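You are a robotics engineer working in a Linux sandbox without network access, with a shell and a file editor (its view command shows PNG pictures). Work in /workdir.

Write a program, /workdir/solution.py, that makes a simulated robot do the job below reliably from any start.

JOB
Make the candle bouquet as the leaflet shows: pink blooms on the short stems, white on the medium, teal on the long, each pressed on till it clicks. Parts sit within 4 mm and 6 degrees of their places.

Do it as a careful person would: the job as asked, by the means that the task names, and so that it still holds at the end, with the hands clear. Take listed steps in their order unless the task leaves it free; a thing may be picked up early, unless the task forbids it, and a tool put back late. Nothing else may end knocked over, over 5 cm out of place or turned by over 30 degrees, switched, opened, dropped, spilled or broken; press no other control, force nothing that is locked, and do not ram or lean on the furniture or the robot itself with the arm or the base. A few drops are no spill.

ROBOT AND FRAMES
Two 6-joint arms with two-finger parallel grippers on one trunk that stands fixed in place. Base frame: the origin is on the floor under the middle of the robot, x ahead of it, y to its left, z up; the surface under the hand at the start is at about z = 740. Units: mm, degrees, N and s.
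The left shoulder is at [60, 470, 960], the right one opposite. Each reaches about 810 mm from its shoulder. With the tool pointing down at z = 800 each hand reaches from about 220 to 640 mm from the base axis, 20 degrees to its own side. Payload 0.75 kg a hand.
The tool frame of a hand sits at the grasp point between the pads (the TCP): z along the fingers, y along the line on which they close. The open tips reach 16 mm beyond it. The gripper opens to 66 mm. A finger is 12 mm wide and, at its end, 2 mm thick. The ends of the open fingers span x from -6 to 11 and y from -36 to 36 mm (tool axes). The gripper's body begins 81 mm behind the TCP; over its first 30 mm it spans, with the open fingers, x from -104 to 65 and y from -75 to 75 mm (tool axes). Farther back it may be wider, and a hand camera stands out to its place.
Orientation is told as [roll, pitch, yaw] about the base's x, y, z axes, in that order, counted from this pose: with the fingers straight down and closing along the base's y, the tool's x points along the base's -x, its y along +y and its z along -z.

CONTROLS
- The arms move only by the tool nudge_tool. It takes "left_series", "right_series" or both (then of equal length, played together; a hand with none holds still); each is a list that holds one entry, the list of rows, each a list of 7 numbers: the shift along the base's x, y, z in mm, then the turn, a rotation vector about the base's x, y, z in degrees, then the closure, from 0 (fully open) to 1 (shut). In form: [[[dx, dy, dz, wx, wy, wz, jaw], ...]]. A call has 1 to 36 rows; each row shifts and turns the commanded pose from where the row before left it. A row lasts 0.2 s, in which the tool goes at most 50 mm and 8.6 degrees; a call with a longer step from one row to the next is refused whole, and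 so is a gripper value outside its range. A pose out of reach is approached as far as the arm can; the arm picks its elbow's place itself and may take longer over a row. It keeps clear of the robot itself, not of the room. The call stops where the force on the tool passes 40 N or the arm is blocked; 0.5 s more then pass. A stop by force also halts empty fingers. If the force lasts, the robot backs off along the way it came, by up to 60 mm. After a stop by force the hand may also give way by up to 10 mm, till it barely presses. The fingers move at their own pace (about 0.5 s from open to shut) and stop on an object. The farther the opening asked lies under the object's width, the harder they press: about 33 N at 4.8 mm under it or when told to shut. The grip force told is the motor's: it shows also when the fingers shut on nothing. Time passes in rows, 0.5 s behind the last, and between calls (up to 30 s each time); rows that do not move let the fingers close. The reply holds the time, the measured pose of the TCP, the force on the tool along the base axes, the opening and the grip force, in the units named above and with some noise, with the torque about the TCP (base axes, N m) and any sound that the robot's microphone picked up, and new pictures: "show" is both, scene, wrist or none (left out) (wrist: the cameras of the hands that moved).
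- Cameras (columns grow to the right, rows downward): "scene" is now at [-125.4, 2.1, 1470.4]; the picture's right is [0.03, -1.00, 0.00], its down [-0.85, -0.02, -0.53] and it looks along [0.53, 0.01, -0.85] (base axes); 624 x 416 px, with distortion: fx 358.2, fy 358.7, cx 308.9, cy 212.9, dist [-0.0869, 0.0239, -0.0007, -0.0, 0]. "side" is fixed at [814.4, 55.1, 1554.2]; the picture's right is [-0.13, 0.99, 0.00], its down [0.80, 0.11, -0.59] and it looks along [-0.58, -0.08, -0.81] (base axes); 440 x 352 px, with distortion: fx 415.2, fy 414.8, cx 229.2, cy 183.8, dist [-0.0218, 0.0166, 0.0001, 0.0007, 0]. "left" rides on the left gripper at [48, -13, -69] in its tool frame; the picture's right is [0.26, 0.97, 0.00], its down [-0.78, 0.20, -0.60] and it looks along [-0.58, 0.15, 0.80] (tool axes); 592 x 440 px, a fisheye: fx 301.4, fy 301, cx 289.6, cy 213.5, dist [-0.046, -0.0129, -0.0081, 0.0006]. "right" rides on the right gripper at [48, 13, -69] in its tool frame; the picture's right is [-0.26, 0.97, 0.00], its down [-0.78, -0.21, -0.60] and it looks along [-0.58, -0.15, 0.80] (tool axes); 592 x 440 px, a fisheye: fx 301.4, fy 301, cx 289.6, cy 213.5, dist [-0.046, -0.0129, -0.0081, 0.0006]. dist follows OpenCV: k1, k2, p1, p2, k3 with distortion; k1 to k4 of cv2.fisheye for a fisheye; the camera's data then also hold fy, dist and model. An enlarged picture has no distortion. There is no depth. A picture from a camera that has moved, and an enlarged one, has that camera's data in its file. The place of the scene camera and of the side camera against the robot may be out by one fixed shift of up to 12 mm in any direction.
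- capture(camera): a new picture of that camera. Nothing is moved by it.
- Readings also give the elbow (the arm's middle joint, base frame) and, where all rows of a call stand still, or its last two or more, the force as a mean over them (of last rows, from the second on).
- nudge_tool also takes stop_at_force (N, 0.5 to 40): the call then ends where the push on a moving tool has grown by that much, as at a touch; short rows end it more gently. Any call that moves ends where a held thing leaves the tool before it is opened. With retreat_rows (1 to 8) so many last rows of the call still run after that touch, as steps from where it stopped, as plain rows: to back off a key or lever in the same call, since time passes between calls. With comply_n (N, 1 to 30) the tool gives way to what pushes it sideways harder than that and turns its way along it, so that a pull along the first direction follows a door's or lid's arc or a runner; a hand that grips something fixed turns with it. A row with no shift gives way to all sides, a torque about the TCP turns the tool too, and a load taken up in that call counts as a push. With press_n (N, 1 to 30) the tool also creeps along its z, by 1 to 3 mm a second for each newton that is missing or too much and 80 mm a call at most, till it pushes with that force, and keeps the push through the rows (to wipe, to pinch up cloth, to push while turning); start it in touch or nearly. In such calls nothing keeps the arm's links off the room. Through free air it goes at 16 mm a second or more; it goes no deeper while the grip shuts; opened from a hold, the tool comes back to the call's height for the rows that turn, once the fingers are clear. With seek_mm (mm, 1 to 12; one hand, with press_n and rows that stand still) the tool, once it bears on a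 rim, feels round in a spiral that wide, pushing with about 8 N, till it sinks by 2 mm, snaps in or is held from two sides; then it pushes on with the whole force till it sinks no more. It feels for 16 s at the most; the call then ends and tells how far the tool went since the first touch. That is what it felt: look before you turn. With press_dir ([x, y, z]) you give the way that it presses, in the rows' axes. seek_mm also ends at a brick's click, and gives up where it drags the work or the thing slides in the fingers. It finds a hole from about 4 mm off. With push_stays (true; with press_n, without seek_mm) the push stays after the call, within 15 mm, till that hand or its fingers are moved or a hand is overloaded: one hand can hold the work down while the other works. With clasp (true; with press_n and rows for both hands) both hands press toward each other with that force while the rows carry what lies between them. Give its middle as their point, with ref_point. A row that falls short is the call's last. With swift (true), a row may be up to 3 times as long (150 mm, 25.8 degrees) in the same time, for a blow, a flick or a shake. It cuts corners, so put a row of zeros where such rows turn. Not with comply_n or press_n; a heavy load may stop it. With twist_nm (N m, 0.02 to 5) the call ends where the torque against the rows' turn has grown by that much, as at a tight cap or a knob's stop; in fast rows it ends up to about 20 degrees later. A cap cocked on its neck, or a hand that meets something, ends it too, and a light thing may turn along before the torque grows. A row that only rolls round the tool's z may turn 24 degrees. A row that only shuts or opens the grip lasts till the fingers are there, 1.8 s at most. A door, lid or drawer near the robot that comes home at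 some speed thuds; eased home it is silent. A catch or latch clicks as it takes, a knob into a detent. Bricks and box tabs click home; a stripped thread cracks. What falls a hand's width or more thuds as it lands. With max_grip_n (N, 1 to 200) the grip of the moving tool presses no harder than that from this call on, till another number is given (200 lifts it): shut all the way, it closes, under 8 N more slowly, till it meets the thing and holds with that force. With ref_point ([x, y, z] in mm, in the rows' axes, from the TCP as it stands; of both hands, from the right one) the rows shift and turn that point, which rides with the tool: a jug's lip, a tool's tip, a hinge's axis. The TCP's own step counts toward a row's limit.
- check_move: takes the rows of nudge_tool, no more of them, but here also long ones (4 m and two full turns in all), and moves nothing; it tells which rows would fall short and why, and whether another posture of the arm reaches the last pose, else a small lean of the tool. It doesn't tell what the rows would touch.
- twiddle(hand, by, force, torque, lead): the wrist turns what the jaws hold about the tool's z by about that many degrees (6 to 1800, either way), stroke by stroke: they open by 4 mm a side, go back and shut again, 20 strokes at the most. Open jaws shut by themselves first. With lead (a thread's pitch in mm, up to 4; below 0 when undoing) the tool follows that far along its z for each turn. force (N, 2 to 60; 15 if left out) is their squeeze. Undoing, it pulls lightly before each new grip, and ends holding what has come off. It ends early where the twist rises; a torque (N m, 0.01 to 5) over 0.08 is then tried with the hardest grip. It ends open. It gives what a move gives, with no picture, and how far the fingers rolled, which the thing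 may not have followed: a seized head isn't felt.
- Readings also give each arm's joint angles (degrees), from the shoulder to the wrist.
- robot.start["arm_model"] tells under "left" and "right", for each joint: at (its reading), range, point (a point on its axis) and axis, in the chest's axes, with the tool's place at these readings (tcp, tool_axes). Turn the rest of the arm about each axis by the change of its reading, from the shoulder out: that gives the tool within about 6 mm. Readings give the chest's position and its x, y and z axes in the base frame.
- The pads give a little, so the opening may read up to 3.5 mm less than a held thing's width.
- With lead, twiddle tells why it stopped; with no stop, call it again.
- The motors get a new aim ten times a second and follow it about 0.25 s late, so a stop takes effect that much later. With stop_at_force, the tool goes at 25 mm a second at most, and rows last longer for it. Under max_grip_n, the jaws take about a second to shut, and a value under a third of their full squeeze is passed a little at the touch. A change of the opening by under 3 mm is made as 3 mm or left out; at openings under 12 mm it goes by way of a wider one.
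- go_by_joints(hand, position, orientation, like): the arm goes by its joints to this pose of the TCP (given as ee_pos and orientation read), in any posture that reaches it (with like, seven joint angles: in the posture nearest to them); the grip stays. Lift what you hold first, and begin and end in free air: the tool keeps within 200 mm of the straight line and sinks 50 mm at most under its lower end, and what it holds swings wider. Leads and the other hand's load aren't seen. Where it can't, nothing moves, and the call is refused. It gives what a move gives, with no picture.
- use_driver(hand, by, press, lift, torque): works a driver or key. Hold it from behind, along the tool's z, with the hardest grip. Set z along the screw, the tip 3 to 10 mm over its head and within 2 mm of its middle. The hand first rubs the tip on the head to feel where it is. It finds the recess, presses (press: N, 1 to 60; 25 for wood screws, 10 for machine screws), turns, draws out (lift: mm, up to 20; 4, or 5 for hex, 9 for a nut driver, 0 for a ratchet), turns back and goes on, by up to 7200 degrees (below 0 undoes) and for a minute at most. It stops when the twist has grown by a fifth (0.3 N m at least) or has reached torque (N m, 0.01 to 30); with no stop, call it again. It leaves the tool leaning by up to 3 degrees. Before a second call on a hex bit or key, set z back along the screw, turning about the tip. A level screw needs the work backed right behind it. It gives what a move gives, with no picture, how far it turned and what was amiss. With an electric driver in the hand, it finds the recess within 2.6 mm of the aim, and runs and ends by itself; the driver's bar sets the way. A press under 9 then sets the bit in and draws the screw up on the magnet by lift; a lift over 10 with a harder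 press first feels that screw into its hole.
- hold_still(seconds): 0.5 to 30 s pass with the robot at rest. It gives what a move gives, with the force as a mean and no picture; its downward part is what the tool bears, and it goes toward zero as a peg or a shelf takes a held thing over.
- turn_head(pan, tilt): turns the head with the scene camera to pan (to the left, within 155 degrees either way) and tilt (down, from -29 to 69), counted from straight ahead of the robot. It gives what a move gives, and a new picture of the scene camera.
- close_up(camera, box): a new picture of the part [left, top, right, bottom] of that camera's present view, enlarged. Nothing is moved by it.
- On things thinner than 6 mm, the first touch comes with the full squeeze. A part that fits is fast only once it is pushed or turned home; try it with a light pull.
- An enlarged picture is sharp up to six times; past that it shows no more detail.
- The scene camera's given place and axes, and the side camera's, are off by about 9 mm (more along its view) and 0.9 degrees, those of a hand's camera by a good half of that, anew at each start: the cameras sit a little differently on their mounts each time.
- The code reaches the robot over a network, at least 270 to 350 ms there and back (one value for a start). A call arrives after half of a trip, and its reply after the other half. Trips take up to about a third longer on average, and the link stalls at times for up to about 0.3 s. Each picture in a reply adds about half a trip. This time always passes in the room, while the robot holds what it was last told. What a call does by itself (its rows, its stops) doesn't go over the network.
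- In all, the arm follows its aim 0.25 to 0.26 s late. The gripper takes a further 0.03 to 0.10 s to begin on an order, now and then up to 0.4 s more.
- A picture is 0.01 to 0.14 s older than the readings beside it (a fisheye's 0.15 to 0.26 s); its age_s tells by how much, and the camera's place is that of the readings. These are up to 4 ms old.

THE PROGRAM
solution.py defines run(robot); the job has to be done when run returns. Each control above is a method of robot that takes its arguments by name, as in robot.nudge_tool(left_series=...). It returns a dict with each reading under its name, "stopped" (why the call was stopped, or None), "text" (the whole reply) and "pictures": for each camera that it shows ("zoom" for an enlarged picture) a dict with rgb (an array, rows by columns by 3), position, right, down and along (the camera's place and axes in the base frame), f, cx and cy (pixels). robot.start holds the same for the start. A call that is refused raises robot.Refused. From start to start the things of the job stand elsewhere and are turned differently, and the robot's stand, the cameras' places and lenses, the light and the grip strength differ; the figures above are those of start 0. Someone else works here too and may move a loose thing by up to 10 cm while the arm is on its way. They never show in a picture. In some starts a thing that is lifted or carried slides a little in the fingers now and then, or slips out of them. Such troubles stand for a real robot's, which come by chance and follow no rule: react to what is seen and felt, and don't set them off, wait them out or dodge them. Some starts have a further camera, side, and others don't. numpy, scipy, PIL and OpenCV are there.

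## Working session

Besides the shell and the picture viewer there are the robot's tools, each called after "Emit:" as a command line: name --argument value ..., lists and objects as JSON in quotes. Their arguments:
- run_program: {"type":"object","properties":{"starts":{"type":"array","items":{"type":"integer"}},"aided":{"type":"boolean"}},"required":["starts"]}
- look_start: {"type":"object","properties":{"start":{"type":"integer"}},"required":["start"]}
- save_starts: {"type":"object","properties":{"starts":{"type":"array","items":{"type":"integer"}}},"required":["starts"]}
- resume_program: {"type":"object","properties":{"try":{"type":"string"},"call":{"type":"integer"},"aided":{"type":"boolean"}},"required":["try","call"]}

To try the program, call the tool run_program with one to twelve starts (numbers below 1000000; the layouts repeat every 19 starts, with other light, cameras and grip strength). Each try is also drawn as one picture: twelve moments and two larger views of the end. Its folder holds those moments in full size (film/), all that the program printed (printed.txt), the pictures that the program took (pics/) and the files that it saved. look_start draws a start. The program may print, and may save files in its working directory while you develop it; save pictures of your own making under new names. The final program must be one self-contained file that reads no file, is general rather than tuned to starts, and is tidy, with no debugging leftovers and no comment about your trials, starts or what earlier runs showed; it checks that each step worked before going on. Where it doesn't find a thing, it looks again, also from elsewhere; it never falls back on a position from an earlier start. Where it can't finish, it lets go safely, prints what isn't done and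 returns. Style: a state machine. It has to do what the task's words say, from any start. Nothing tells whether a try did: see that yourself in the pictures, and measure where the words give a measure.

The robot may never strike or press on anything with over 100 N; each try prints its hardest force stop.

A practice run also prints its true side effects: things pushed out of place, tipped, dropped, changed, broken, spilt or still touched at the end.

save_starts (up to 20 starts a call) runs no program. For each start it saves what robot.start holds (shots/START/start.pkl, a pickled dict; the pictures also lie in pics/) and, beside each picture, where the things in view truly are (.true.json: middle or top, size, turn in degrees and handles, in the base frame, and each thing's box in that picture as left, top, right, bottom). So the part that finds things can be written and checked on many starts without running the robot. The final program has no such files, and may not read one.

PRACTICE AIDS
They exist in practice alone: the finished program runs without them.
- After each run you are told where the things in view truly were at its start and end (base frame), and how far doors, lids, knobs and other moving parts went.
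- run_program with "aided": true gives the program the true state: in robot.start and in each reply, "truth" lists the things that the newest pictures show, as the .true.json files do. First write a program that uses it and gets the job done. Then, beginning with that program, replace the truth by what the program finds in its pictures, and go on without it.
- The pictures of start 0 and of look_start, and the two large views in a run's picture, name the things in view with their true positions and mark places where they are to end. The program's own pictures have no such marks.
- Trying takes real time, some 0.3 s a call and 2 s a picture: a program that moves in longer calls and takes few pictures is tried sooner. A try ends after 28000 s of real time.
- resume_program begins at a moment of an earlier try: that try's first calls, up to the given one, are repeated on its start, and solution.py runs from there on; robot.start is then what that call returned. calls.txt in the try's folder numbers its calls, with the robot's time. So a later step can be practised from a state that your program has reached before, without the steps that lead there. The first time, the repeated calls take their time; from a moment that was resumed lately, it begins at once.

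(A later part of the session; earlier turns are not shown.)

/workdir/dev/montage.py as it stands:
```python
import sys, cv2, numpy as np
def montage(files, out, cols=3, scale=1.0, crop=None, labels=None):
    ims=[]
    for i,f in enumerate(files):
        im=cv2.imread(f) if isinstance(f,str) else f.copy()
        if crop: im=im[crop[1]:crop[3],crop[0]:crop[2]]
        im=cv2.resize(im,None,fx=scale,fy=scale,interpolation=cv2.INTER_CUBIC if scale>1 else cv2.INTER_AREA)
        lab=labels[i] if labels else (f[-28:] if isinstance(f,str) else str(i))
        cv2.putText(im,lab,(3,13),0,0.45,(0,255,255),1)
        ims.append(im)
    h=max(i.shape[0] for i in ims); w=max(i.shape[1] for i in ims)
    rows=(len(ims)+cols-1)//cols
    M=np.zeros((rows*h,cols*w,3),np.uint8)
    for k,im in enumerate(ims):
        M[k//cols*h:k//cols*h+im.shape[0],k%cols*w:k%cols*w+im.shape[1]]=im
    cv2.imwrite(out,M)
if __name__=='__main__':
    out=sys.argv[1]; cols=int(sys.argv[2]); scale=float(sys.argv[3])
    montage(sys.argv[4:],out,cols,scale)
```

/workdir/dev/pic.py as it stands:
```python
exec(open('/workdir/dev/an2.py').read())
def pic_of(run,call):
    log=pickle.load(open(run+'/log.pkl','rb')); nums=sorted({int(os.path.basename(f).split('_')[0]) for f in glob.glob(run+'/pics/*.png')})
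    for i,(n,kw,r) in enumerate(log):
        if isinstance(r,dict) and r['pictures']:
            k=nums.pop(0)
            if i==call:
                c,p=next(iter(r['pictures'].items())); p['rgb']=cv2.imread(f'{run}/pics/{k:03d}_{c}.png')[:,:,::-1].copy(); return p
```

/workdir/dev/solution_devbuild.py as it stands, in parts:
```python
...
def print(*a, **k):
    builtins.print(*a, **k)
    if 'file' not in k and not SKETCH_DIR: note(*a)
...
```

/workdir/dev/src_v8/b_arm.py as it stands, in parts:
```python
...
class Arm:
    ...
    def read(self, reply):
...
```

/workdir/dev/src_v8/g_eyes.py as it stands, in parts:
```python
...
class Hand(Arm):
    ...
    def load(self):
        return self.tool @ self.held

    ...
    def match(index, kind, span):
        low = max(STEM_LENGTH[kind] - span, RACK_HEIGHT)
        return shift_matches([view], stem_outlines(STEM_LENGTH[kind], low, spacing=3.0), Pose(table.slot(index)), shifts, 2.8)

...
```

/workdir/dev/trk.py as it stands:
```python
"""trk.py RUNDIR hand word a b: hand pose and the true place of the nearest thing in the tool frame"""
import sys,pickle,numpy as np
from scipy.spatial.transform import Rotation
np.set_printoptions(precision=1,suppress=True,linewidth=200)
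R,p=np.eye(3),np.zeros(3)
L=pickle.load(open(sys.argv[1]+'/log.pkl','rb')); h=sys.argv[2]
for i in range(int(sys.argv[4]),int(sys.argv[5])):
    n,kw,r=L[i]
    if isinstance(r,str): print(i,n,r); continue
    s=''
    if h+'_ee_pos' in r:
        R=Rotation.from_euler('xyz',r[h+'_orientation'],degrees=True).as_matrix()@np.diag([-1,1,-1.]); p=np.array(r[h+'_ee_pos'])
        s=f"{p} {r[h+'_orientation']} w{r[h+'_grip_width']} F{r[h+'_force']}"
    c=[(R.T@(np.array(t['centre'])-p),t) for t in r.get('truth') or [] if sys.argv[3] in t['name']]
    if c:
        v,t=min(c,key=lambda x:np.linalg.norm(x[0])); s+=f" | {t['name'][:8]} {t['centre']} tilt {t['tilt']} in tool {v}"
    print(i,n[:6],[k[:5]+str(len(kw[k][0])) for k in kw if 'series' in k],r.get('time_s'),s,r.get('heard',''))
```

```bash
cd /workdir && python3 dev/trk.py runs/034_start79 left pink 120 150 | cut -c1-200; cat dev/replay.py; cat dev/show.py; python3 dev/replay.py runs/034_start79 own > /tmp/rp.txt 2>&1; ls /tmp/sk | grep bloom | head -20
```

```text
120 close_ [] None  | pink blo [376.0, -94.0, 753.0] tilt 0 in tool [376. -94. 753.] 
121 nudge_ ['left_3'] 252.5 [387.5 -91.  760.9] [4.8, -35.3, -27.3] w56.5 F[-3.4, 10.3, 3.2] | pink blo [376.0, -94.0, 753.0] tilt 0 in tool [11.8 -8.   0.7] 
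122 close_ [] None  | pink blo [376.0, -94.0, 753.0] tilt 0 in tool [11.8 -8.   0.7] 
123 nudge_ ['left_2'] 255.1 [387.5 -91.2 760.2] [5.1, -35.1, -27.7] w42.4 F[-4.0, 9.6, 3.0] | pink blo [376.0, -92.0, 753.0] tilt 0 in tool [12.2 -6.1 -0.3] 
124 nudge_ ['left_4'] 256.8 [387.  -90.8 789.1] [4.8, -35.1, -27.3] w42.4 F[4.7, -12.9, -5.3] | pink blo [376.0, -92.0, 782.0] tilt 0 in tool [11.6 -6.1 -0. ] 
125 nudge_ ['left_5'] 258.6 [388.2 -93.7 818.8] [5.1, -35.1, -27.7] w42.4 F[0.9, -0.7, -4.1] | pink blo [377.0, -95.0, 812.0] tilt 0 in tool [11.5 -6.4 -0.4] 
126 nudge_ ['left_5'] 260.5 [388.5 -94.7 868.1] [5.1, -35.1, -27.8] w42.4 F[0.2, 0.3, -4.3] | pink blo [378.0, -96.0, 861.0] tilt 0 in tool [11.2 -6.1  0.3] 
127 nudge_ ['left_11'] 263.6 [491.6  64.  974.1] [2.6, -35.2, -43.5] w42.4 F[7.4, -8.6, -1.1] | pink blo [485.0, 65.0, 972.0] tilt 2 in tool [ 5.7 -3.7 -1.6] 
128 nudge_ ['left_5'] 265.5 [487.7  68.7 916.1] [4.4, -35.1, -45.0] w42.4 F[1.6, -1.2, 2.3] | pink blo [481.0, 70.0, 914.0] tilt 2 in tool [ 5.8 -3.7 -1.8] 
129 close_ [] None  | pink blo [481.0, 70.0, 914.0] tilt 2 in tool [ 5.8 -3.7 -1.8] 
130 close_ [] None  | pink blo [481.0, 70.0, 914.0] tilt 2 in tool [ 5.8 -3.7 -1.8] 
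131 nudge_ ['left_5'] 268.9 [508.9  46.7 890.5] [5.7, -39.8, -45.7] w42.4 F[-4.5, 6.2, 0.6] | pink blo [503.0, 49.0, 888.0] tilt 7 in tool [ 6.  -2.4 -2. ] 
132 nudge_ ['left_3'] 270.4 [511.2  46.4 893.4] [5.4, -40.3, -45.2] w42.4 F[0.2, -0.5, -4.0] | pink blo [505.0, 49.0, 891.0] tilt 7 in tool [ 6.3 -2.3 -2.4] 
133 nudge_ ['left_3'] 272.0 [509.2  46.9 893.8] [5.4, -40.1, -45.5] w42.4 F[7.4, -6.7, -4.1] | pink blo [503.0, 49.0, 892.0] tilt 7 in tool [ 5.6 -2.7 -2.7] 
134 close_ [] None  | pink blo [503.0, 49.0, 892.0] tilt 7 in tool [ 5.6 -2.7 -2.7] 
135 nudge_ ['left_3'] 274.1 [509.3  47.8 882.1] [5.9, -40.4, -45.8] w42.8 F[1.4, -1.3, 3.0] | pink blo [503.0, 50.0, 880.0] tilt 8 in tool [ 5.9 -2.7 -2.6] 
136 nudge_ ['left_3'] 275.6 [508.6  48.9 879.8] [5.8, -39.9, -45.5] w43.0 F[-5.2, 5.7, 0.6] | pink blo [502.0, 51.0, 877.0] tilt 7 in tool [ 6.5 -3.  -2.1] 
137 nudge_ ['left_3'] 277.2 [510.8  47.7 880.1] [5.8, -40.0, -45.5] w43.0 F[-6.5, 7.0, 0.7] | pink blo [504.0, 50.0, 878.0] tilt 7 in tool [ 6.3 -3.  -2.8] 
138 close_ [] None  | pink blo [504.0, 50.0, 878.0] tilt 7 in tool [ 6.3 -3.  -2.8] 
139 nudge_ ['left_8'] 280.2 [514.4  45.6 870.9] [6.1, -41.4, -45.8] w43.0 F[0.2, 1.4, 8.5] | pink blo [508.0, 48.0, 868.0] tilt 9 in tool [ 6.6 -2.7 -2.2] 
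140 nudge_ ['left_5'] 282.2 [512.4  46.6 869. ] [5.8, -40.3, -45.7] w42.8 F[1.0, -0.7, 8.1] | pink blo [506.0, 49.0, 867.0] tilt 2 in tool [ 6.  -2.6 -2.8] 
141 nudge_ ['left_5'] 284.1 [511.4  47.9 865.8] [5.6, -39.7, -45.5] w42.6 F[2.2, -2.6, 8.8] | pink blo [505.0, 50.0, 865.0] tilt 8 in tool [ 5.1 -2.8 -3.5] 
142 nudge_ ['left_5'] 285.9 [510.4  51.4 851.9] [5.6, -38.4, -45.0] w42.2 F[3.0, -2.3, 5.8] | pink blo [505.0, 53.0, 855.0] tilt 47 in tool [ 2.  -2.1 -5.7] 
143 nudge_ ['left_5'] 288.7 [505.9  54.4 828.1] [5.3, -37.1, -44.8] w41.8 F[2.3, -2.6, 3.4] | pink blo [501.0, 54.0, 838.0] tilt 98 in tool [ -3.4  -2.8 -10.1] 
144 nudge_ ['left_5'] 290.6 [506.1  54.  814.5] [5.0, -37.8, -44.1] w41.8 F[-5.7, 7.0, 18.7] | pink blo [501.0, 54.0, 824.0] tilt 98 in tool [ -2.9  -2.7 -10. ] 
145 nudge_ ['left_5'] 292.5 [509.   50.9 814.2] [4.9, -39.4, -43.6] w41.8 F[-6.7, 7.6, 26.4] | pink blo [503.0, 51.0, 824.0] tilt 96 in tool [ -2.8  -3.2 -10.7] 
146 nudge_ ['left_5'] 294.4 [509.4  50.6 813.9] [4.1, -39.6, -42.7] w41.8 F[-6.6, 7.1, 28.0] | pink blo [504.0, 51.0, 824.0] tilt 96 in tool [ -3.2  -2.6 -10.7] 
147 nudge_ ['left_5'] 296.4 [509.8  50.5 813.7] [3.4, -39.7, -41.8] w41.8 F[-10.2, 10.1, 33.6] | pink blo [504.0, 51.0, 824.0] tilt 96 in tool [ -3.   -2.8 -11.1] 
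148 nudge_ ['left_5'] 298.3 [509.5  50.3 813.3] [2.7, -39.7, -40.9] w41.8 F[-1.4, 1.4, 2.9] | pink blo [504.0, 51.0, 824.0] tilt 96 in tool [ -3.3  -2.5 -11.3] 
149 nudge_ ['left_1'] 299.4 [509.5  50.3 813.3] [2.7, -39.7, -40.9] w41.8 F[-2.7, 2.9, 2.3] | pink blo [504.0, 51.0, 824.0] tilt 96 in tool [ -3.3  -2.5 -11.3] 
"""replay.py RUNDIR [own]: reruns the program on recorded replies, drawing the fits into /tmp/sk"""
import sys, os, shutil
exec(open('/workdir/dev/an2.py').read())
d = sys.argv[1]
if len(sys.argv) > 2 and sys.argv[2] == 'own': exec(compile(open(d + '/solution.py').read(), 'solution', 'exec'))
else: exec(compile(open('/workdir/dev/dbg.py').read(), 'dbg', 'exec'))
SKETCH_DIR = '/tmp/sk'; shutil.rmtree(SKETCH_DIR, ignore_errors=True); os.makedirs(SKETCH_DIR)
class End(BaseException): pass
class Fake:
    class Refused(Exception): pass
    def __init__(self):
        self.log = pickle.load(open(d + '/log.pkl', 'rb')); self.i = 0; self.nums = sorted({int(os.path.basename(f).split('_')[0]) for f in glob.glob(d + '/pics/*.png')}); self.start = self.reply('start')
    def reply(self, name):
        if name != 'nudge_tool':
            while self.i < len(self.log) and (self.log[self.i][0] == 'nudge_tool' or (self.log[self.i][0] != name and self.log[self.i][1] == dict(camera='scene'))): self.reply(self.log[self.i][0])
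        elif self.i < len(self.log) and self.log[self.i][0] != name:
            self.extra += 1
            if self.extra > 40: raise End(f'{self.i} {name}')
            return dict(self.last, heard='')
        if self.i >= len(self.log) or self.log[self.i][0] != name: raise End(f'{self.i} {name}')
        self.extra = 0; Tap.calls = self.i
        if name == 'nudge_tool' and isinstance(self.log[self.i][2], dict): self.last = self.log[self.i][2]
        r = self.log[self.i][2]
        if isinstance(r, str): self.i += 1; raise self.Refused(r)
        n = self.nums.pop(0) if r['pictures'] else 0
        for c, p in r['pictures'].items(): p['rgb'] = cv2.imread(f'{d}/pics/{n:03d}_{c}.png')[:, :, ::-1].copy()
        self.i += 1; return r
    def __getattr__(self, name):
        def call(**kw):
            if name == 'nudge_tool':
                r = self.reply(name)
                j = self.i
                while j < len(self.log) and self.log[j][0] == 'nudge_tool': j += 1
                return r
            r = self.reply(name)
            for h in JOB[0].hands.values(): Arm.read(h, dict(self.last, heard=''))
            return r
        return call
JOB = []
_init = Job.__init__
def _job_init(self, robot): JOB.append(self); _init(self, robot)
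Job.__init__ = _job_init
try: run(Fake())
except End as e: print('diverged at', e)
"""show.py RUN cols scale call...: montage of the pictures of these calls"""
exec(open('/workdir/dev/pic.py').read())
run,cols,scale=sys.argv[1],int(sys.argv[2]),float(sys.argv[3]); fs=[]
if os.path.exists('/tmp/m.png'): os.remove('/tmp/m.png')
for c in sys.argv[4:]:
    c=int(c)
    while pic_of(run,c) is None: c-=1
    f=f'/tmp/c{c}.png'; cv2.imwrite(f,(255*(pic_of(run,int(c))['rgb'][:,:,::-1]/255.)**.8).astype(np.uint8)); fs.append(f)
montage(fs,'/tmp/m.png',cols,scale)
114_bloom0.png
118_bloom0.png
120_bloom0.png
122_bloom0.png
130_bloom0.png
162_bloom0.png
191_bloom0.png
203_bloom0.png
212_bloom0.png
227_bloom0.png
238_bloom0.png
248_bloom0.png
257_bloom0.png
264_bloom0.png
267_bloom0.png
```

```bash
cd /workdir && python3 dev/montage.py /tmp/m.png 2 0.8 /tmp/sk/122_bloom0.png /tmp/sk/130_bloom0.png /tmp/sk/162_bloom0.png /tmp/sk/120_bloom0.png
```

```text
(no output)
```

View /tmp/m.png

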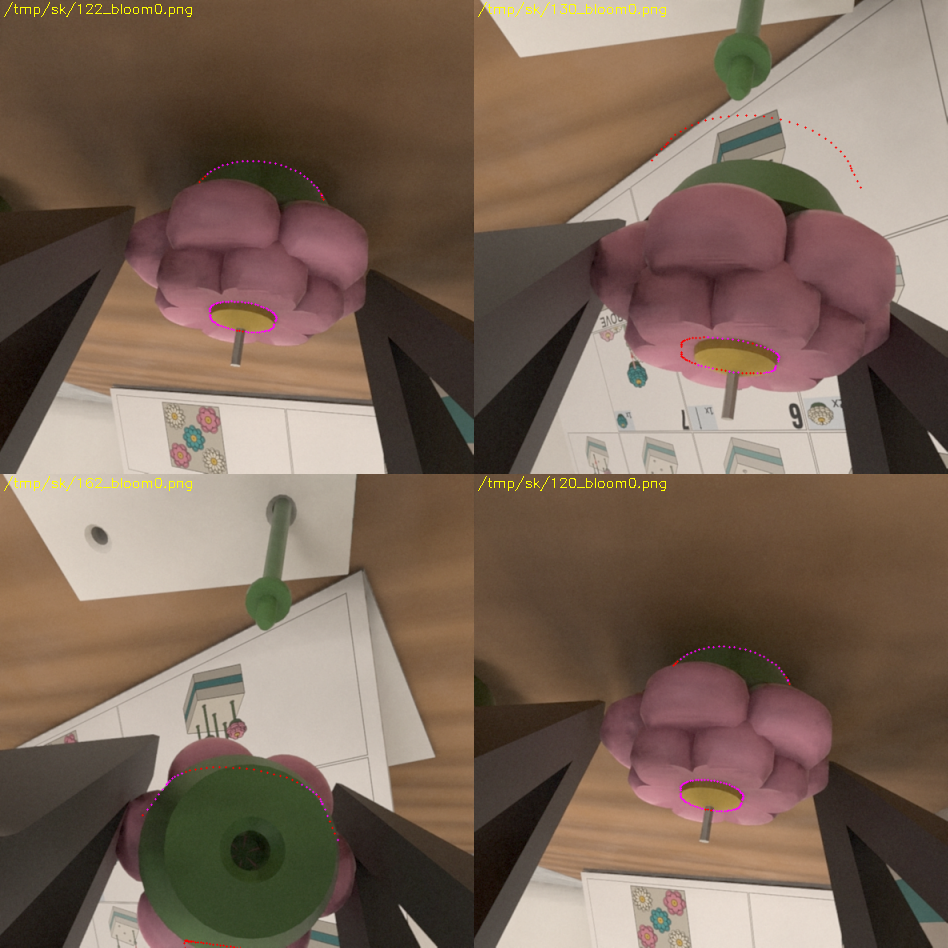

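```bash
cd /workdir; awk '$2>515 && $2<680' runs/033_start79/calls.txt | awk '{printf "%s:%s:%s ", $1,$2,substr($4,1,3)}'; echo; ls runs/033_start79/pics | grep png | awk -F_ '$1>300' | tr '\n' ' ' | sed 's/.png//g'; cat dev/pic.py; grep -h engaged runs/03[0-2]*/notes.txt runs/029*/notes.txt| sed 's/.*engaged \[//; s/\].*//' | awk '{print int($3+0.5)}' | sort -n | uniq -c
```

```text
256:516.6:nud 257:518.4:nud 258:520.3:nud 259:522.2:nud 260:524.1:nud 261:526.0:nud 262:527.5:nud 263:529.4:nud 264:531.0:nud 265:531.4:clo 266:537.2:nud 267:537.5:clo 268:538.1:clo 269:538.7:clo 270:543.9:nud 271:549.2:nud 272:549.5:cap 273:552.3:nud 274:552.7:clo 275:555.6:nud 276:557.5:nud 277:557.9:clo 278:560.4:nud 279:560.8:clo 280:562.5:nud 281:562.9:clo 282:565.8:nud 283:567.5:nud 284:569.0:nud 285:571.0:nud 286:573.3:nud 287:575.6:nud 288:577.5:nud 289:582.9:nud 290:583.3:clo 291:583.9:clo 292:586.4:nud 293:586.8:clo 294:587.5:clo 295:589.9:nud 296:590.2:clo 297:590.9:clo 298:592.9:nud 299:593.2:clo 300:593.8:clo 301:595.7:nud 302:596.1:clo 303:596.7:clo 304:599.4:nud 305:599.8:clo 306:600.5:clo 307:603.7:nud 308:605.1:nud 309:606.8:nud 310:609.3:nud 311:609.7:clo 312:610.4:clo 313:615.2:nud 314:620.5:nud 315:620.9:clo 316:621.5:clo 317:622.1:clo 318:626.2:nud 319:630.1:nud 320:630.5:cap 321:634.0:nud 322:636.1:nud 323:637.6:nud 324:638.0:clo 325:640.4:nud 326:640.7:clo 327:642.5:nud 328:644.0:nud 329:644.4:clo 330:647.3:nud 331:649.4:nud 332:650.9:nud 333:652.8:nud 334:653.9:nud 335:655.1:nud 336:659.3:nud 337:659.7:clo 338:660.4:clo 339:660.9:clo 340:662.6:clo 341:663.2:clo 342:663.8:clo 343:669.3:nud 344:669.7:cap 345:674.4:nud 346:674.8:clo 347:675.4:clo 348:677.3:nud 
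306_zoom 308_zoom 309_zoom 310_zoom 313_left 315_zoom 319_zoom 321_zoom 323_zoom 332_zoom 333_zoom 335_zoom 336_zoom 339_zoom 340_zoom 342_zoom 343_zoom 345_zoom 346_zoom 348_zoom 349_zoom 354_zoom 355_zoom 359_zoom 360_zoom 361_zoom 364_left 368_zoom 370_zoom 373_zoom 382_zoom 383_zoom 384_zoom 385_zoom 386_zoom 387_zoom 389_right 391_zoom 392_zoom 395_left 397_zoom 398_zoom 402_zoom 403_zoom 404_zoom 405_zoom 406_zoom 407_zoom 409_left 411_zoom 412_zoom 414_right 416_zoom 417_zoom 420_zoom 421_zoom 422_zoom 423_zoom 425_zoom 426_zoom 428_right 430_zoom 431_zoom 433_left 435_zoom 436_zoom 439_zoom 440_zoom 441_zoom 442_zoom 443_zoom 444_zoom 446_left 449_zoom 450_zoom 452_right 454_zoom 455_zoom 458_zoom 459_zoom 460_zoom 461_zoom 462_zoom 463_zoom 465_right 467_zoom 468_zoom 470_left 473_zoom 474_zoom 477_zoom 478_zoom 479_zoom 480_zoom 481_zoom 482_zoom 484_left 486_zoom 487_zoom 489_right 491_zoom 492_zoom 495_zoom 496_zoom 497_zoom 498_zoom 499_zoom 500_zoom 503_right 505_zoom 506_zoom 508_left 510_zoom 511_zoom 514_zoom 515_zoom 516_zoom 517_zoom 518_zoom 519_zoom 521_left 523_zoom 524_zoom 526_right 529_zoom 530_zoom exec(open('/workdir/dev/an2.py').read())
def pic_of(run,call):
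    log=pickle.load(open(run+'/log.pkl','rb')); nums=sorted({int(os.path.basename(f).split('_')[0]) for f in glob.glob(run+'/pics/*.png')})
    for i,(n,kw,r) in enumerate(log):
        if isinstance(r,dict) and r['pictures']:
            k=nums.pop(0)
            if i==call:
                c,p=next(iter(r['pictures'].items())); p['rgb']=cv2.imread(f'{run}/pics/{k:03d}_{c}.png')[:,:,::-1].copy(); return p
      1 0
     31 1
     83 2
     63 3
     15 4
      2 5
```

```bash
cd /workdir && P=runs/033_start79/pics; python3 dev/montage.py /tmp/m.png 3 0.62 $P/364_left.png $P/368_zoom.png $P/370_zoom.png $P/373_zoom.png $P/383_zoom.png $P/384_zoom.png; cat > solution.py <<'E'
def run(robot):
    s = robot.start
    print({k: v for k, v in s.items() if k.startswith('left') or k in ('stopped', 'heard', 'time_s')})
    r = robot.capture(camera='left')
    print([(t['name'], t['centre'], t['tilt']) for t in r.get('truth', []) if 'stem' in t['name']])
    r = robot.capture(camera='scene')
    print([(t['name'], t['centre'], t['tilt']) for t in r.get('truth', []) if 'stem' in t['name']])
E
```

```text
(no output)
```

View /tmp/m.png

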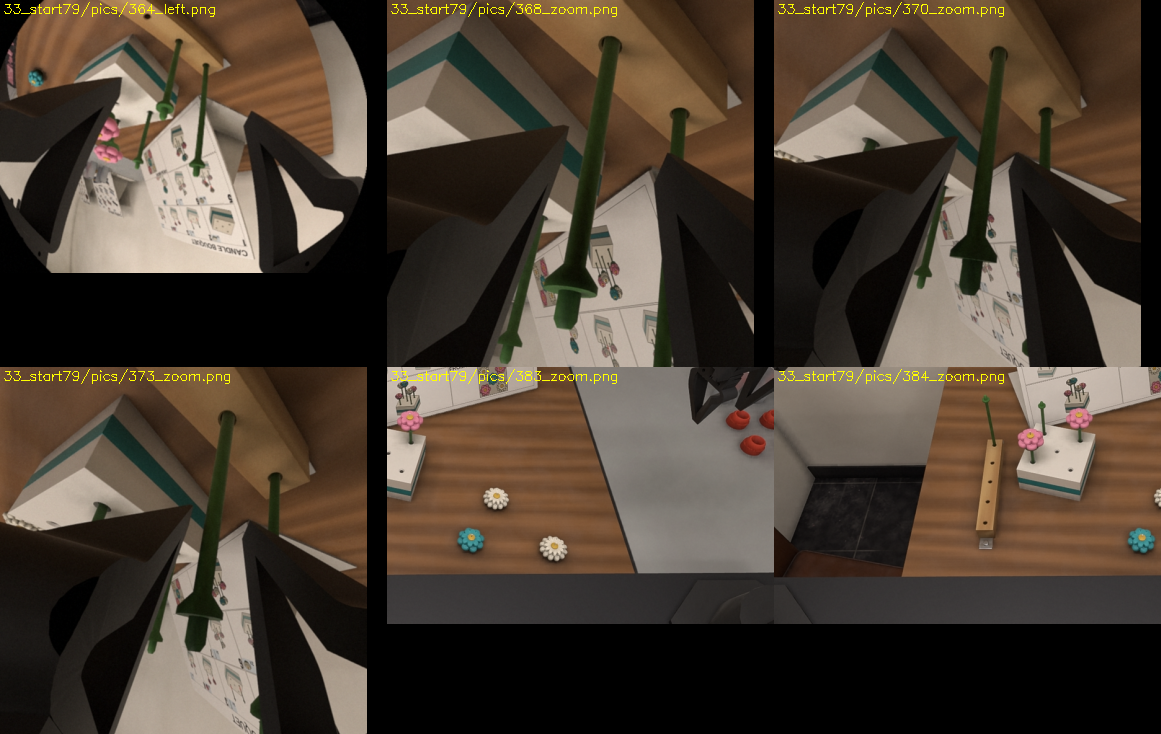

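Emit:
resume_program --try "033_start79" --call 330 --aided true

```text
start 79: the program ran to its end; ended at 649 s after 2 calls; force stops 0; side effects: bouquet stem middle1 is still touched; picture: runs/035_start79/film.png
truly, at the start (base frame, mm): planter block middle [452.0, 28.0, 770.0], turned -105.0 degrees; short stem middle [310.0, 160.0, 792.0], turned -90.0 degrees; short stem middle [355.0, 160.0, 792.0], turned -90.0 degrees; medium stem middle [399.0, 160.0, 807.0], turned -90.0 degrees; medium stem middle [446.0, 161.0, 807.0], turned -90.0 degrees; long stem middle [492.0, 159.0, 822.0], turned -90.0 degrees; pink bloom candle middle [468.0, -281.0, 753.0], turned 62.0 degrees; pink bloom candle middle [376.0, -94.0, 753.0], turned -115.0 degrees; white bloom candle middle [370.0, -170.0, 753.0], turned 168.0 degrees; white bloom candle middle [263.0, -257.0, 753.0], turned 96.0 degrees; teal bloom candle middle [281.0, -114.0, 753.0], turned -128.0 degrees; bouquet leaflet middle [709.0, -76.0, 873.0], turned -71.0 degrees
truly, at the end (base frame, mm): planter block middle [448.0, 34.0, 770.0], turned -105.0 degrees; short stem middle [423.0, 78.0, 807.0], turned -78.0 degrees; short stem middle [473.0, -9.0, 807.0], turned -98.0 degrees; medium stem middle [492.0, 60.0, 822.0], turned -101.0 degrees; medium stem middle [447.0, 161.0, 808.0], turned -88.0 degrees; long stem middle [492.0, 159.0, 822.0], turned -90.0 degrees; pink bloom candle middle [424.0, 77.0, 858.0], turned 128.0 degrees; pink bloom candle middle [473.0, -8.0, 858.0], turned -148.0 degrees; white bloom candle middle [370.0, -170.0, 753.0], turned 168.0 degrees; white bloom candle middle [263.0, -257.0, 753.0], turned 96.0 degrees; teal bloom candle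 middle [281.0, -114.0, 753.0], turned -128.0 degrees; bouquet leaflet middle [709.0, -76.0, 873.0], turned -71.0 degrees
{'stopped': None, 'time_s': 647.3, 'left_ee_pos': [451.0, 147.8, 829.7], 'left_orientation': [-0.7, -31.0, -61.5], 'left_force': [1.8, -2.4, 0.3], 'left_mean force': [1.02, -1.87, -1.52], 'left_torque': [0.06, 0.23, -0.11], 'left_grip_width': 3.1, 'left_gripper_force': 20.8, 'left_joint angles': [33.8, 27.1, 0.0, 104.5, 36.0, 25.1, -57.7], 'left_elbow': [218.0, 365.1, 1199.9], "left joints allow a turn about the tool's z of": [110.0, -230.0]}
[('short stem', [423.0, 78.0, 807.0], 2), ('short stem', [473.0, -9.0, 807.0], 2), ('medium stem', [492.0, 60.0, 822.0], 0), ('medium stem', [447.0, 161.0, 808.0], 2), ('long stem', [492.0, 159.0, 822.0], 1)]
[('short stem', [423.0, 78.0, 807.0], 2), ('short stem', [473.0, -9.0, 807.0], 2), ('medium stem', [492.0, 60.0, 822.0], 0), ('medium stem', [447.0, 161.0, 808.0], 2), ('long stem', [492.0, 159.0, 822.0], 1)]
```

Emit:
resume_program --try "033_start79" --call 333 --aided true

```text
start 79: the program ran to its end; ended at 654 s after 2 calls; force stops 0; side effects: bouquet stem middle1 is still touched; picture: runs/036_start79/film.png
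truly, at the start (base frame, mm): planter block middle [452.0, 28.0, 770.0], turned -105.0 degrees; short stem middle [310.0, 160.0, 792.0], turned -90.0 degrees; short stem middle [355.0, 160.0, 792.0], turned -90.0 degrees; medium stem middle [399.0, 160.0, 807.0], turned -90.0 degrees; medium stem middle [446.0, 161.0, 807.0], turned -90.0 degrees; long stem middle [492.0, 159.0, 822.0], turned -90.0 degrees; pink bloom candle middle [468.0, -281.0, 753.0], turned 62.0 degrees; pink bloom candle middle [376.0, -94.0, 753.0], turned -115.0 degrees; white bloom candle middle [370.0, -170.0, 753.0], turned 168.0 degrees; white bloom candle middle [263.0, -257.0, 753.0], turned 96.0 degrees; teal bloom candle middle [281.0, -114.0, 753.0], turned -128.0 degrees; bouquet leaflet middle [709.0, -76.0, 873.0], turned -71.0 degrees
truly, at the end (base frame, mm): planter block middle [448.0, 34.0, 770.0], turned -105.0 degrees; short stem middle [423.0, 78.0, 807.0], turned -78.0 degrees; short stem middle [473.0, -9.0, 807.0], turned -98.0 degrees; medium stem middle [492.0, 60.0, 822.0], turned -101.0 degrees; medium stem middle [446.0, 163.0, 867.0], turned -57.0 degrees; long stem middle [492.0, 159.0, 822.0], turned -90.0 degrees; pink bloom candle middle [424.0, 77.0, 858.0], turned 128.0 degrees; pink bloom candle middle [473.0, -8.0, 858.0], turned -148.0 degrees; white bloom candle middle [370.0, -170.0, 753.0], turned 168.0 degrees; white bloom candle middle [263.0, -257.0, 753.0], turned 96.0 degrees; teal bloom candle middle [281.0, -114.0, 753.0], turned -128.0 degrees; bouquet leaflet middle [709.0, -76.0, 873.0], turned -71.0 degrees
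{'stopped': None, 'time_s': 652.8, 'left_ee_pos': [453.7, 149.5, 888.3], 'left_orientation': [-0.6, -31.1, -61.5], 'left_force': [0.3, 0.0, -4.5], 'left_torque': [-0.05, -0.16, 0.06], 'left_grip_width': 0.0, 'left_gripper_force': 30.6, 'left_joint angles': [33.4, 20.7, 0.0, 101.6, 27.5, 33.1, -48.2], 'left_elbow': [195.0, 380.9, 1220.2], "left joints allow a turn about the tool's z of": [120.0, -220.0]}
[('short stem', [423.0, 78.0, 807.0], 2), ('short stem', [473.0, -9.0, 807.0], 2), ('medium stem', [492.0, 60.0, 822.0], 0), ('medium stem', [446.0, 163.0, 867.0], 7), ('long stem', [492.0, 159.0, 822.0], 1)]
[('short stem', [423.0, 78.0, 807.0], 2), ('short stem', [473.0, -9.0, 807.0], 2), ('medium stem', [492.0, 60.0, 822.0], 0), ('medium stem', [446.0, 163.0, 867.0], 7), ('long stem', [492.0, 159.0, 822.0], 1)]
```

```bash
cd /workdir && python3 dev/montage.py /tmp/m.png 2 1 runs/035_start79/pics/*left.png runs/036_start79/pics/*left.png; ls runs/035_start79/pics runs/036_start79/pics; grep -h "width" runs/0{29,30,31,32}_*/notes.txt | awk '$4<10{print $4}' | sort -n | uniq -c | tr '\n' ';'; grep -h empty runs/0{29,30,31,32}_*/notes.txt | awk '{print $4}' | sort -n | uniq -c | tr '\n' ';'
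```

```text
runs/035_start79/pics:
376_left.json
376_left.png
377_scene.json
377_scene.png

runs/036_start79/pics:
380_left.json
380_left.png
381_scene.json
381_scene.png
      1 2.6;      2 2.8;      1 2.9;      1 3.0;      1 4.1;      1 4.2;      1 4.4;      1 4.5;      2 4.6;      1 4.8;      1 5.0;      3 5.1;      4 5.3;      5 5.4;     16 5.5;     16 5.6;     18 5.7;     39 5.8;     25 5.9;     31 6.0;     11 6.1;     12 6.2;      2 6.3;      2 6.4;      1 6.7;      1 6.8;     78 0.0;      1 0.2;      1 0.8;
```

View /tmp/m.png

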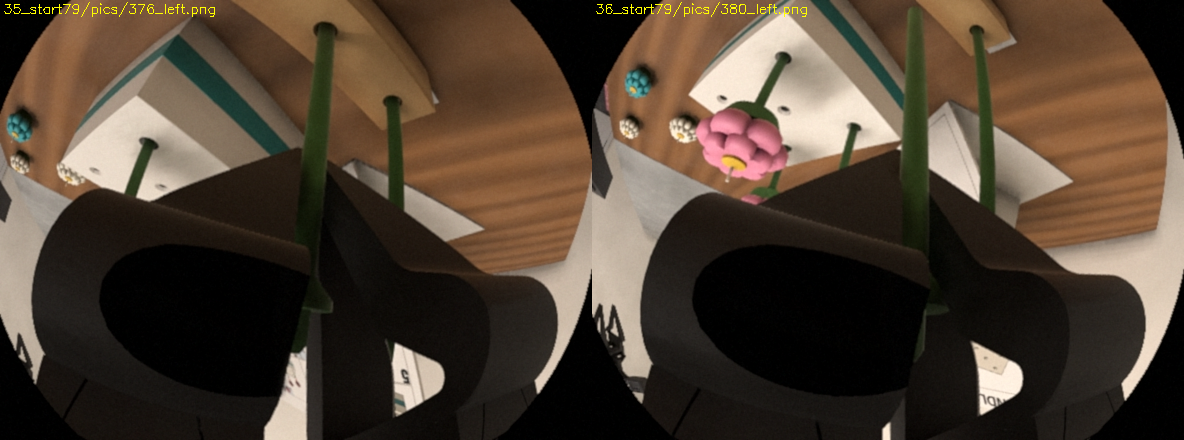

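```bash
cd /workdir; cat > /tmp/w.py <<'E'
import glob,re,pickle,numpy as np
rows=[]
for f in sorted(glob.glob('runs/0[23]*_start*/notes.txt')):
    if int(f[5:8])<22: continue
    L=None; mv=None; prev=None; prev2=None
    for l in open(f):
        if '] move ' in l: mv=l.split()
        if 'station 2' in l: prev=l
        m=re.match(r'\[(\d+) .*\] width (\S+)',l)
        if m and float(m[2])<10:
            L=L or pickle.load(open(f.replace('notes.txt','log.pkl'),'rb')); i=int(m[1]); h=mv[4]
            ws=[]
            for n,kw,r in L[i:i+40]:
                if n=='nudge_tool' and h+'_series' in kw and isinstance(r,dict):
                    if kw[h+'_series'][0][0][6]<0.99: break
                    ws.append((r[h+'_grip_width'],r[h+'_gripper_force']))
            miss=np.array(prev.split('miss [')[1].split(']')[0].split(),float); az=np.radians(float(mv[9]))
            rows.append((float(m[2]),min(w for w,_ in ws),f[5:16],i,mv[3],h,float(mv[8]),round(miss[0]*np.cos(az)+miss[1]*np.sin(az),1),round(-miss[0]*np.sin(az)+miss[1]*np.cos(az),1),ws[:6],ws[-1]))
rows.sort(key=lambda r:r[1])
for r in rows[:26]: print(*r)
print(len(rows))
for t in range(30,71,5):
    w=np.array([r[1] for r in rows if r[6]==t]); 
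    if len(w): print(t,len(w),np.median(w),(w<4.7).sum(),(w<3.5).sum())
E
python3 /tmp/w.py | cut -c1-220
```

```text
5.5 0.0 028_start38 443 medium left 30.0 -0.0 0.3 [(5.5, 20.0), (6.2, 22.3), (6.2, 22.0), (0.0, 25.4), (0.0, 25.4), (0.0, 26.1)] (0.0, 26.1)
5.5 0.0 031_start59 403 long left 35.0 -1.4 0.1 [(5.5, 20.4), (5.8, 20.7), (6.5, 18.7), (6.5, 18.7), (0.0, 25.9), (0.0, 26.0)] (0.0, 26.0)
6.0 0.0 031_start59 429 long left 35.0 -0.3 -0.8 [(6.0, 18.6), (6.2, 19.1), (6.5, 19.8), (6.5, 20.5), (0.0, 26.2), (0.0, 25.5)] (0.0, 25.6)
2.8 2.2 030_start53 364 long left 50.0 -0.8 0.2 [(2.8, 19.1), (2.8, 18.5), (2.8, 18.9), (2.8, 18.3), (2.2, 16.9), (2.2, 17.5)] (2.2, 16.9)
2.6 2.5 031_start70 201 medium right 55.0 0.6 -0.9 [(2.6, 20.1), (2.5, 20.3), (2.5, 20.4), (2.5, 20.2), (2.5, 20.0), (2.5, 20.3)] (2.5, 19.7)
2.9 2.6 031_start72 209 medium right 60.0 -0.3 -0.3 [(2.9, 20.1), (2.9, 20.3), (2.6, 20.6), (2.6, 20.0), (2.6, 19.7), (2.6, 20.4)] (2.6, 20.0)
2.8 2.8 030_start53 199 medium right 60.0 0.3 -0.6 [(2.8, 18.9), (2.8, 19.4), (2.8, 18.8), (2.8, 19.0), (2.8, 19.4), (2.8, 19.4)] (2.8, 19.0)
2.9 2.9 022_start34 203 medium right 60.0 0.8 -0.1 [(2.9, 15.8), (2.9, 16.1), (2.9, 16.9), (2.9, 16.0), (2.9, 16.0), (2.9, 16.2)] (2.9, 16.4)
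4.1 3.0 029_start51 76 short right 50.0 -0.2 0.1 [(4.1, 19.2), (4.1, 19.9), (4.1, 19.9), (4.1, 20.1), (4.1, 20.1), (4.1, 19.4)] (3.0, 18.7)
3.0 3.0 029_start51 365 long left 50.0 -0.2 -0.9 [(3.0, 19.4), (3.0, 19.2), (3.0, 19.6), (3.0, 19.6), (3.0, 18.9), (3.0, 19.3)] (3.0, 18.8)
5.8 3.2 027_start37 38 short right 40.0 -0.7 -0.3 [(5.8, 17.5), (5.8, 18.0), (5.8, 17.4), (5.8, 17.8), (5.8, 17.5), (5.8, 18.0)] (3.2, 14.9)
5.4 3.2 029_start42 76 short left 30.0 -0.0 -0.4 [(5.4, 17.6), (5.4, 16.7), (5.4, 17.8), (5.4, 17.2), (5.4, 16.7), (5.4, 16.7)] (3.2, 16.4)
3.5 3.5 028_start40 81 short right 50.0 1.1 0.4 [(3.5, 18.6), (4.6, 19.1), (4.6, 18.6), (4.6, 18.6), (4.9, 19.6), (4.9, 19.9)] (4.9, 19.6)
4.2 3.8 022_start34 76 short right 50.0 -1.1 0.7 [(4.2, 16.4), (3.8, 16.5), (3.8, 16.0), (3.8, 16.3), (3.8, 16.3), (3.8, 16.4)] (3.8, 15.1)
4.1 4.1 022_start32 192 medium right 50.0 0.4 -0.8 [(4.1, 18.0), (4.3, 17.9), (4.3, 17.8), (4.3, 18.2), (4.3, 18.3), (4.1, 17.3)] (4.1, 17.5)
4.2 4.2 032_start63 37 short right 50.0 -0.6 -1.1 [(4.2, 20.0), (4.4, 21.0), (4.4, 21.0), (4.4, 21.2), (4.4, 21.1), (4.4, 21.0)] (4.4, 20.9)
4.3 4.3 022_start32 359 long left 50.0 0.9 0.2 [(4.3, 17.9), (4.3, 17.7), (4.3, 18.1), (4.3, 18.1), (4.3, 17.5), (4.3, 18.0)] (4.6, 18.1)
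4.3 4.3 028_start40 365 medium left 50.0 -0.4 -0.3 [(4.3, 18.8), (4.6, 16.5), (4.6, 16.8), (4.6, 16.5), (4.6, 16.1), (4.6, 16.7)] (4.6, 16.6)
4.4 4.4 031_start63 36 short right 50.0 0.3 -0.9 [(4.4, 20.5), (4.8, 21.4), (4.8, 21.5), (4.8, 21.3), (4.8, 21.2), (4.8, 21.6)] (4.8, 22.3)
4.5 4.5 030_start59 240 medium left 50.0 0.1 -0.3 [(4.5, 20.8), (4.5, 20.6), (4.5, 20.4), (4.5, 20.4), (4.5, 20.8), (4.5, 20.7)] (4.5, 20.4)
4.6 4.6 029_start51 197 medium right 50.0 -0.1 -0.9 [(4.6, 20.2), (4.6, 20.3), (4.6, 20.3), (4.6, 20.8), (4.6, 20.5), (4.6, 20.3)] (4.6, 20.3)
4.6 4.6 031_start70 371 long left 50.0 -0.5 1.2 [(4.6, 21.3), (4.8, 21.4), (4.7, 20.7), (4.7, 21.6), (4.7, 21.9), (4.7, 21.1)] (4.7, 20.8)
4.8 4.8 031_start59 232 medium left 50.0 0.4 -0.3 [(4.8, 21.3), (4.8, 21.6), (4.8, 21.8), (4.8, 21.1), (4.8, 21.0), (4.8, 21.1)] (4.8, 20.6)
4.9 4.9 028_start40 694 long left 35.0 -0.5 -1.8 [(4.9, 19.2), (4.9, 18.8), (4.9, 19.5), (4.9, 19.8), (4.9, 19.0), (4.9, 19.0)] (4.9, 19.1)
5.0 5.0 022_start35 251 medium left 35.0 0.1 0.3 [(5.0, 18.5), (5.0, 18.8), (5.0, 18.5), (5.0, 19.0), (5.0, 19.0), (5.0, 18.7)] (5.0, 18.1)
5.0 5.0 022_start35 382 long left 35.0 -0.1 -0.0 [(5.0, 19.7), (5.0, 19.1), (5.0, 19.6), (5.0, 19.1), (5.0, 19.4), (5.0, 19.7)] (5.0, 19.1)
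289
30 63 5.5 2 2
35 102 5.8 2 2
40 89 5.9 1 1
45 10 6.0 0 0
50 21 4.5 13 3
55 1 2.5 1 1
60 3 2.8 3 3
```

```bash
cd /workdir && cat > /tmp/w.py <<'E'
import glob,re,numpy as np
rows=[];snap=[]
for f in sorted(glob.glob('runs/0[23]*_start*/notes.txt')):
    if int(f[5:8])<29: continue
    ls=open(f).read().splitlines(); mv=None
    for i,l in enumerate(ls):
        if '] move ' in l: mv=l.split()
        if 'held change' in l:
            p=ls[i-1].split(']')[2].split('[')[0].split(); rows.append((float(p[1]),int(p[0]),f[5:16],mv[3],mv[4],mv[8],l))
        if '] press' in l and 'snap' in l: snap.append(float(l.split('[')[2].split()[2].strip(']')))
rows.sort()
for r in rows[:14]: print(*r)
print(len(rows),np.percentile([r[0] for r in rows],[5,25,50])); print(np.percentile(snap,[0,2,50,98,100]))
y=np.array([[float(v) for v in r[6].split('[')[2].strip(']').split()] for r in rows if r[0]>.6]); print(np.percentile(y,[0,2,50,98,100],axis=0).round(1))
E
python3 /tmp/w.py | cut -c1-200; cat dev/rec2.py dev/r2.py | cut -c1-220
```

```text
0.35 26 034_start79 pink left 35.0 [162 322s] held change [-14.08   0.67 -10.1    0.39  -2.32  -0.28]
0.35 40 034_start79 pink left 35.0 [130 266s] held change [ 7.62 -0.54 -9.21  0.63  6.41 -0.39]
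0.39 43 034_start79 pink left 35.0 [212 405s] held change [ -4.92   0.4   -5.2   -1.68 -19.56   0.51]
0.64 91 029_start50 teal right 40.0 [538 928s] held change [-0.84  0.49  0.43 -1.24  1.71  1.04]
0.66 93 032_start64 teal right 40.0 [452 793s] held change [-0.21  1.11  0.32 -1.61  0.72  1.36]
0.67 96 031_start64 teal right 40.0 [438 776s] held change [-0.37  0.67  1.11 -0.79  0.52  0.6 ]
0.69 97 032_start64 white right 40.0 [315 567s] held change [-0.48  0.34 -0.16 -0.13  0.08  0.11]
0.7 96 029_start49 teal right 50.0 [432 805s] held change [-0.94  0.18  2.27 -0.3  -3.82  0.36]
0.7 96 030_start42 white right 50.0 [335 611s] held change [-1.55 -0.39  0.55  0.41 -0.45 -0.48]
0.7 100 029_start45 white right 40.0 [311 555s] held change [ 0.76  0.33 -0.43 -0.35  2.83  0.32]
0.71 100 030_start53 pink right 45.0 [161 318s] held change [ 0.47  0.59 -0.57 -0.3   0.3   0.3 ]
0.71 100 030_start59 white right 40.0 [379 703s] held change [ 0.2  -0.04  0.33  0.35  0.74 -0.29]
0.72 93 031_start68 teal right 50.0 [440 788s] held change [ 0.08 -0.02 -0.03 -0.23 -0.19  0.27]
0.75 94 029_start45 teal right 40.0 [438 767s] held change [ 0.46  0.44 -0.21 -0.73  1.65  0.63]
198 [0.7085 0.89   0.92  ]
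[-4.24   -2.73   -0.96    0.0424  0.53  ]
[[-2.4 -0.8 -1.  -1.8 -4.5 -1.1]
 [-2.  -0.5 -0.7 -1.2 -3.7 -0.8]
 [-0.3  0.1  0.2 -0.1  0.1  0. ]
 [ 1.4  0.9  2.3  0.8  1.7  0.9]
 [ 3.2  1.1  4.5  1.7  2.8  1.6]]
"""rec2.py RUNDIR: replays with the run's own code; stores the inputs of see_held, see_stem, spot_planted_stem and Lookout.measure"""
import sys
sys.argv.append('own')
src=open('/workdir/dev/replay.py').read().replace("SKETCH_DIR = '/tmp/sk'; shutil.rmtree(SKETCH_DIR, ignore_errors=True); os.makedirs(SKETCH_DIR)","SKETCH_DIR='/tmp/none'").replace("try: run(Fake())","""
REC=[]; SEEN=[]
def P(p): return p and (p.p,p.R)
def pk(v,optics): return (dict(v.picture,rgb=cv2.imencode('.png',v.picture['rgb'])[1]),v.cam.p,v.cam.R,optics.gains)
_zoom=Hand.zoom
def zoom(self,pts):
    v=_zoom(self,pts); SEEN[:]=[pk(v,self.optics)]; return v
Hand.zoom=zoom
_look=Hand.look
def look(self):
    v=_look(self); SEEN[:]=[pk(v,self.optics)]; return v
Hand.look=look
def wrapf(name):
    f=globals()[name]
    def g(hand,*a):
        st=dict(name=hand.name,tool=P(hand.tool),pose=P(hand.pose),held=P(hand.held),part=hand.part,width=hand.width)
        r=f(hand,*a); REC.append((name,Tap.calls,list(SEEN),st,[P(x) if isinstance(x,Pose) else (P(x.rack),dict(x.racked)) if isinstance(x,Table) else x for x in a],P(r) if isinstance(r,Pose) else r,P(hand.held),Tap.trut
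    globals()[name]=g
for n in ('see_held','see_held_bloom','see_stem','spot_planted_stem','see_bloom','spot_racked_stem'):
    if n in globals(): wrapf(n)
_views,_measure=Lookout.views,Lookout.measure
def views(self,*a):
    vs=_views(self,*a); self.last=[pk(vs[0],self.job.head.optics),pk(vs[1],self.watcher.optics)]; return vs
def measure(self):
    h=self.holder; st=dict(tool=P(h.tool),held=P(h.held),drift=self.drift,first=not self.found if hasattr(self,'found') else self.spread is None,kind=self.kind,shown=self.shown,hole=self.hole)
    _measure(self); REC.append(('measure',Tap.calls,self.last,st,[],P(h.load.shifted(self.drift)),None,Tap.truth))
Lookout.views,Lookout.measure=views,measure
def sketch(*a): pass
try: run(Fake())""")
exec(src)
pickle.dump(REC,open('/tmp/r2_'+os.path.basename(d)+'.pkl','wb'))
"""helpers for the records of rec2.py"""
exec(open('/workdir/dev/an2.py').read())
def note(*a): pass
def sketch(*a): pass
def view_of(pk):
    pic,p,R,g=pk; o=Optics(); o.gains=np.float32(g); v=View(dict(pic,rgb=cv2.imdecode(pic['rgb'],1)),o); v.cam=Pose(p,R); return v
def records(name,pat='*'):
    for f in sorted(glob.glob(f'/tmp/r2_{pat}.pkl')):
        for r in pickle.load(open(f,'rb')):
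            if r[0]==name: yield (f[8:-4],)+r[1:]
class FakeHand:
    def __init__(s,st,view):
        s.tool=Pose(*st['tool']); s.held=st['held'] and Pose(*st['held']); s.part=st['part']; s.view=view; s.width=st['width']; s.name=st['name']
    @property
    def load(s): return s.tool@s.held
    def zoom(s,pts): return s.view
```

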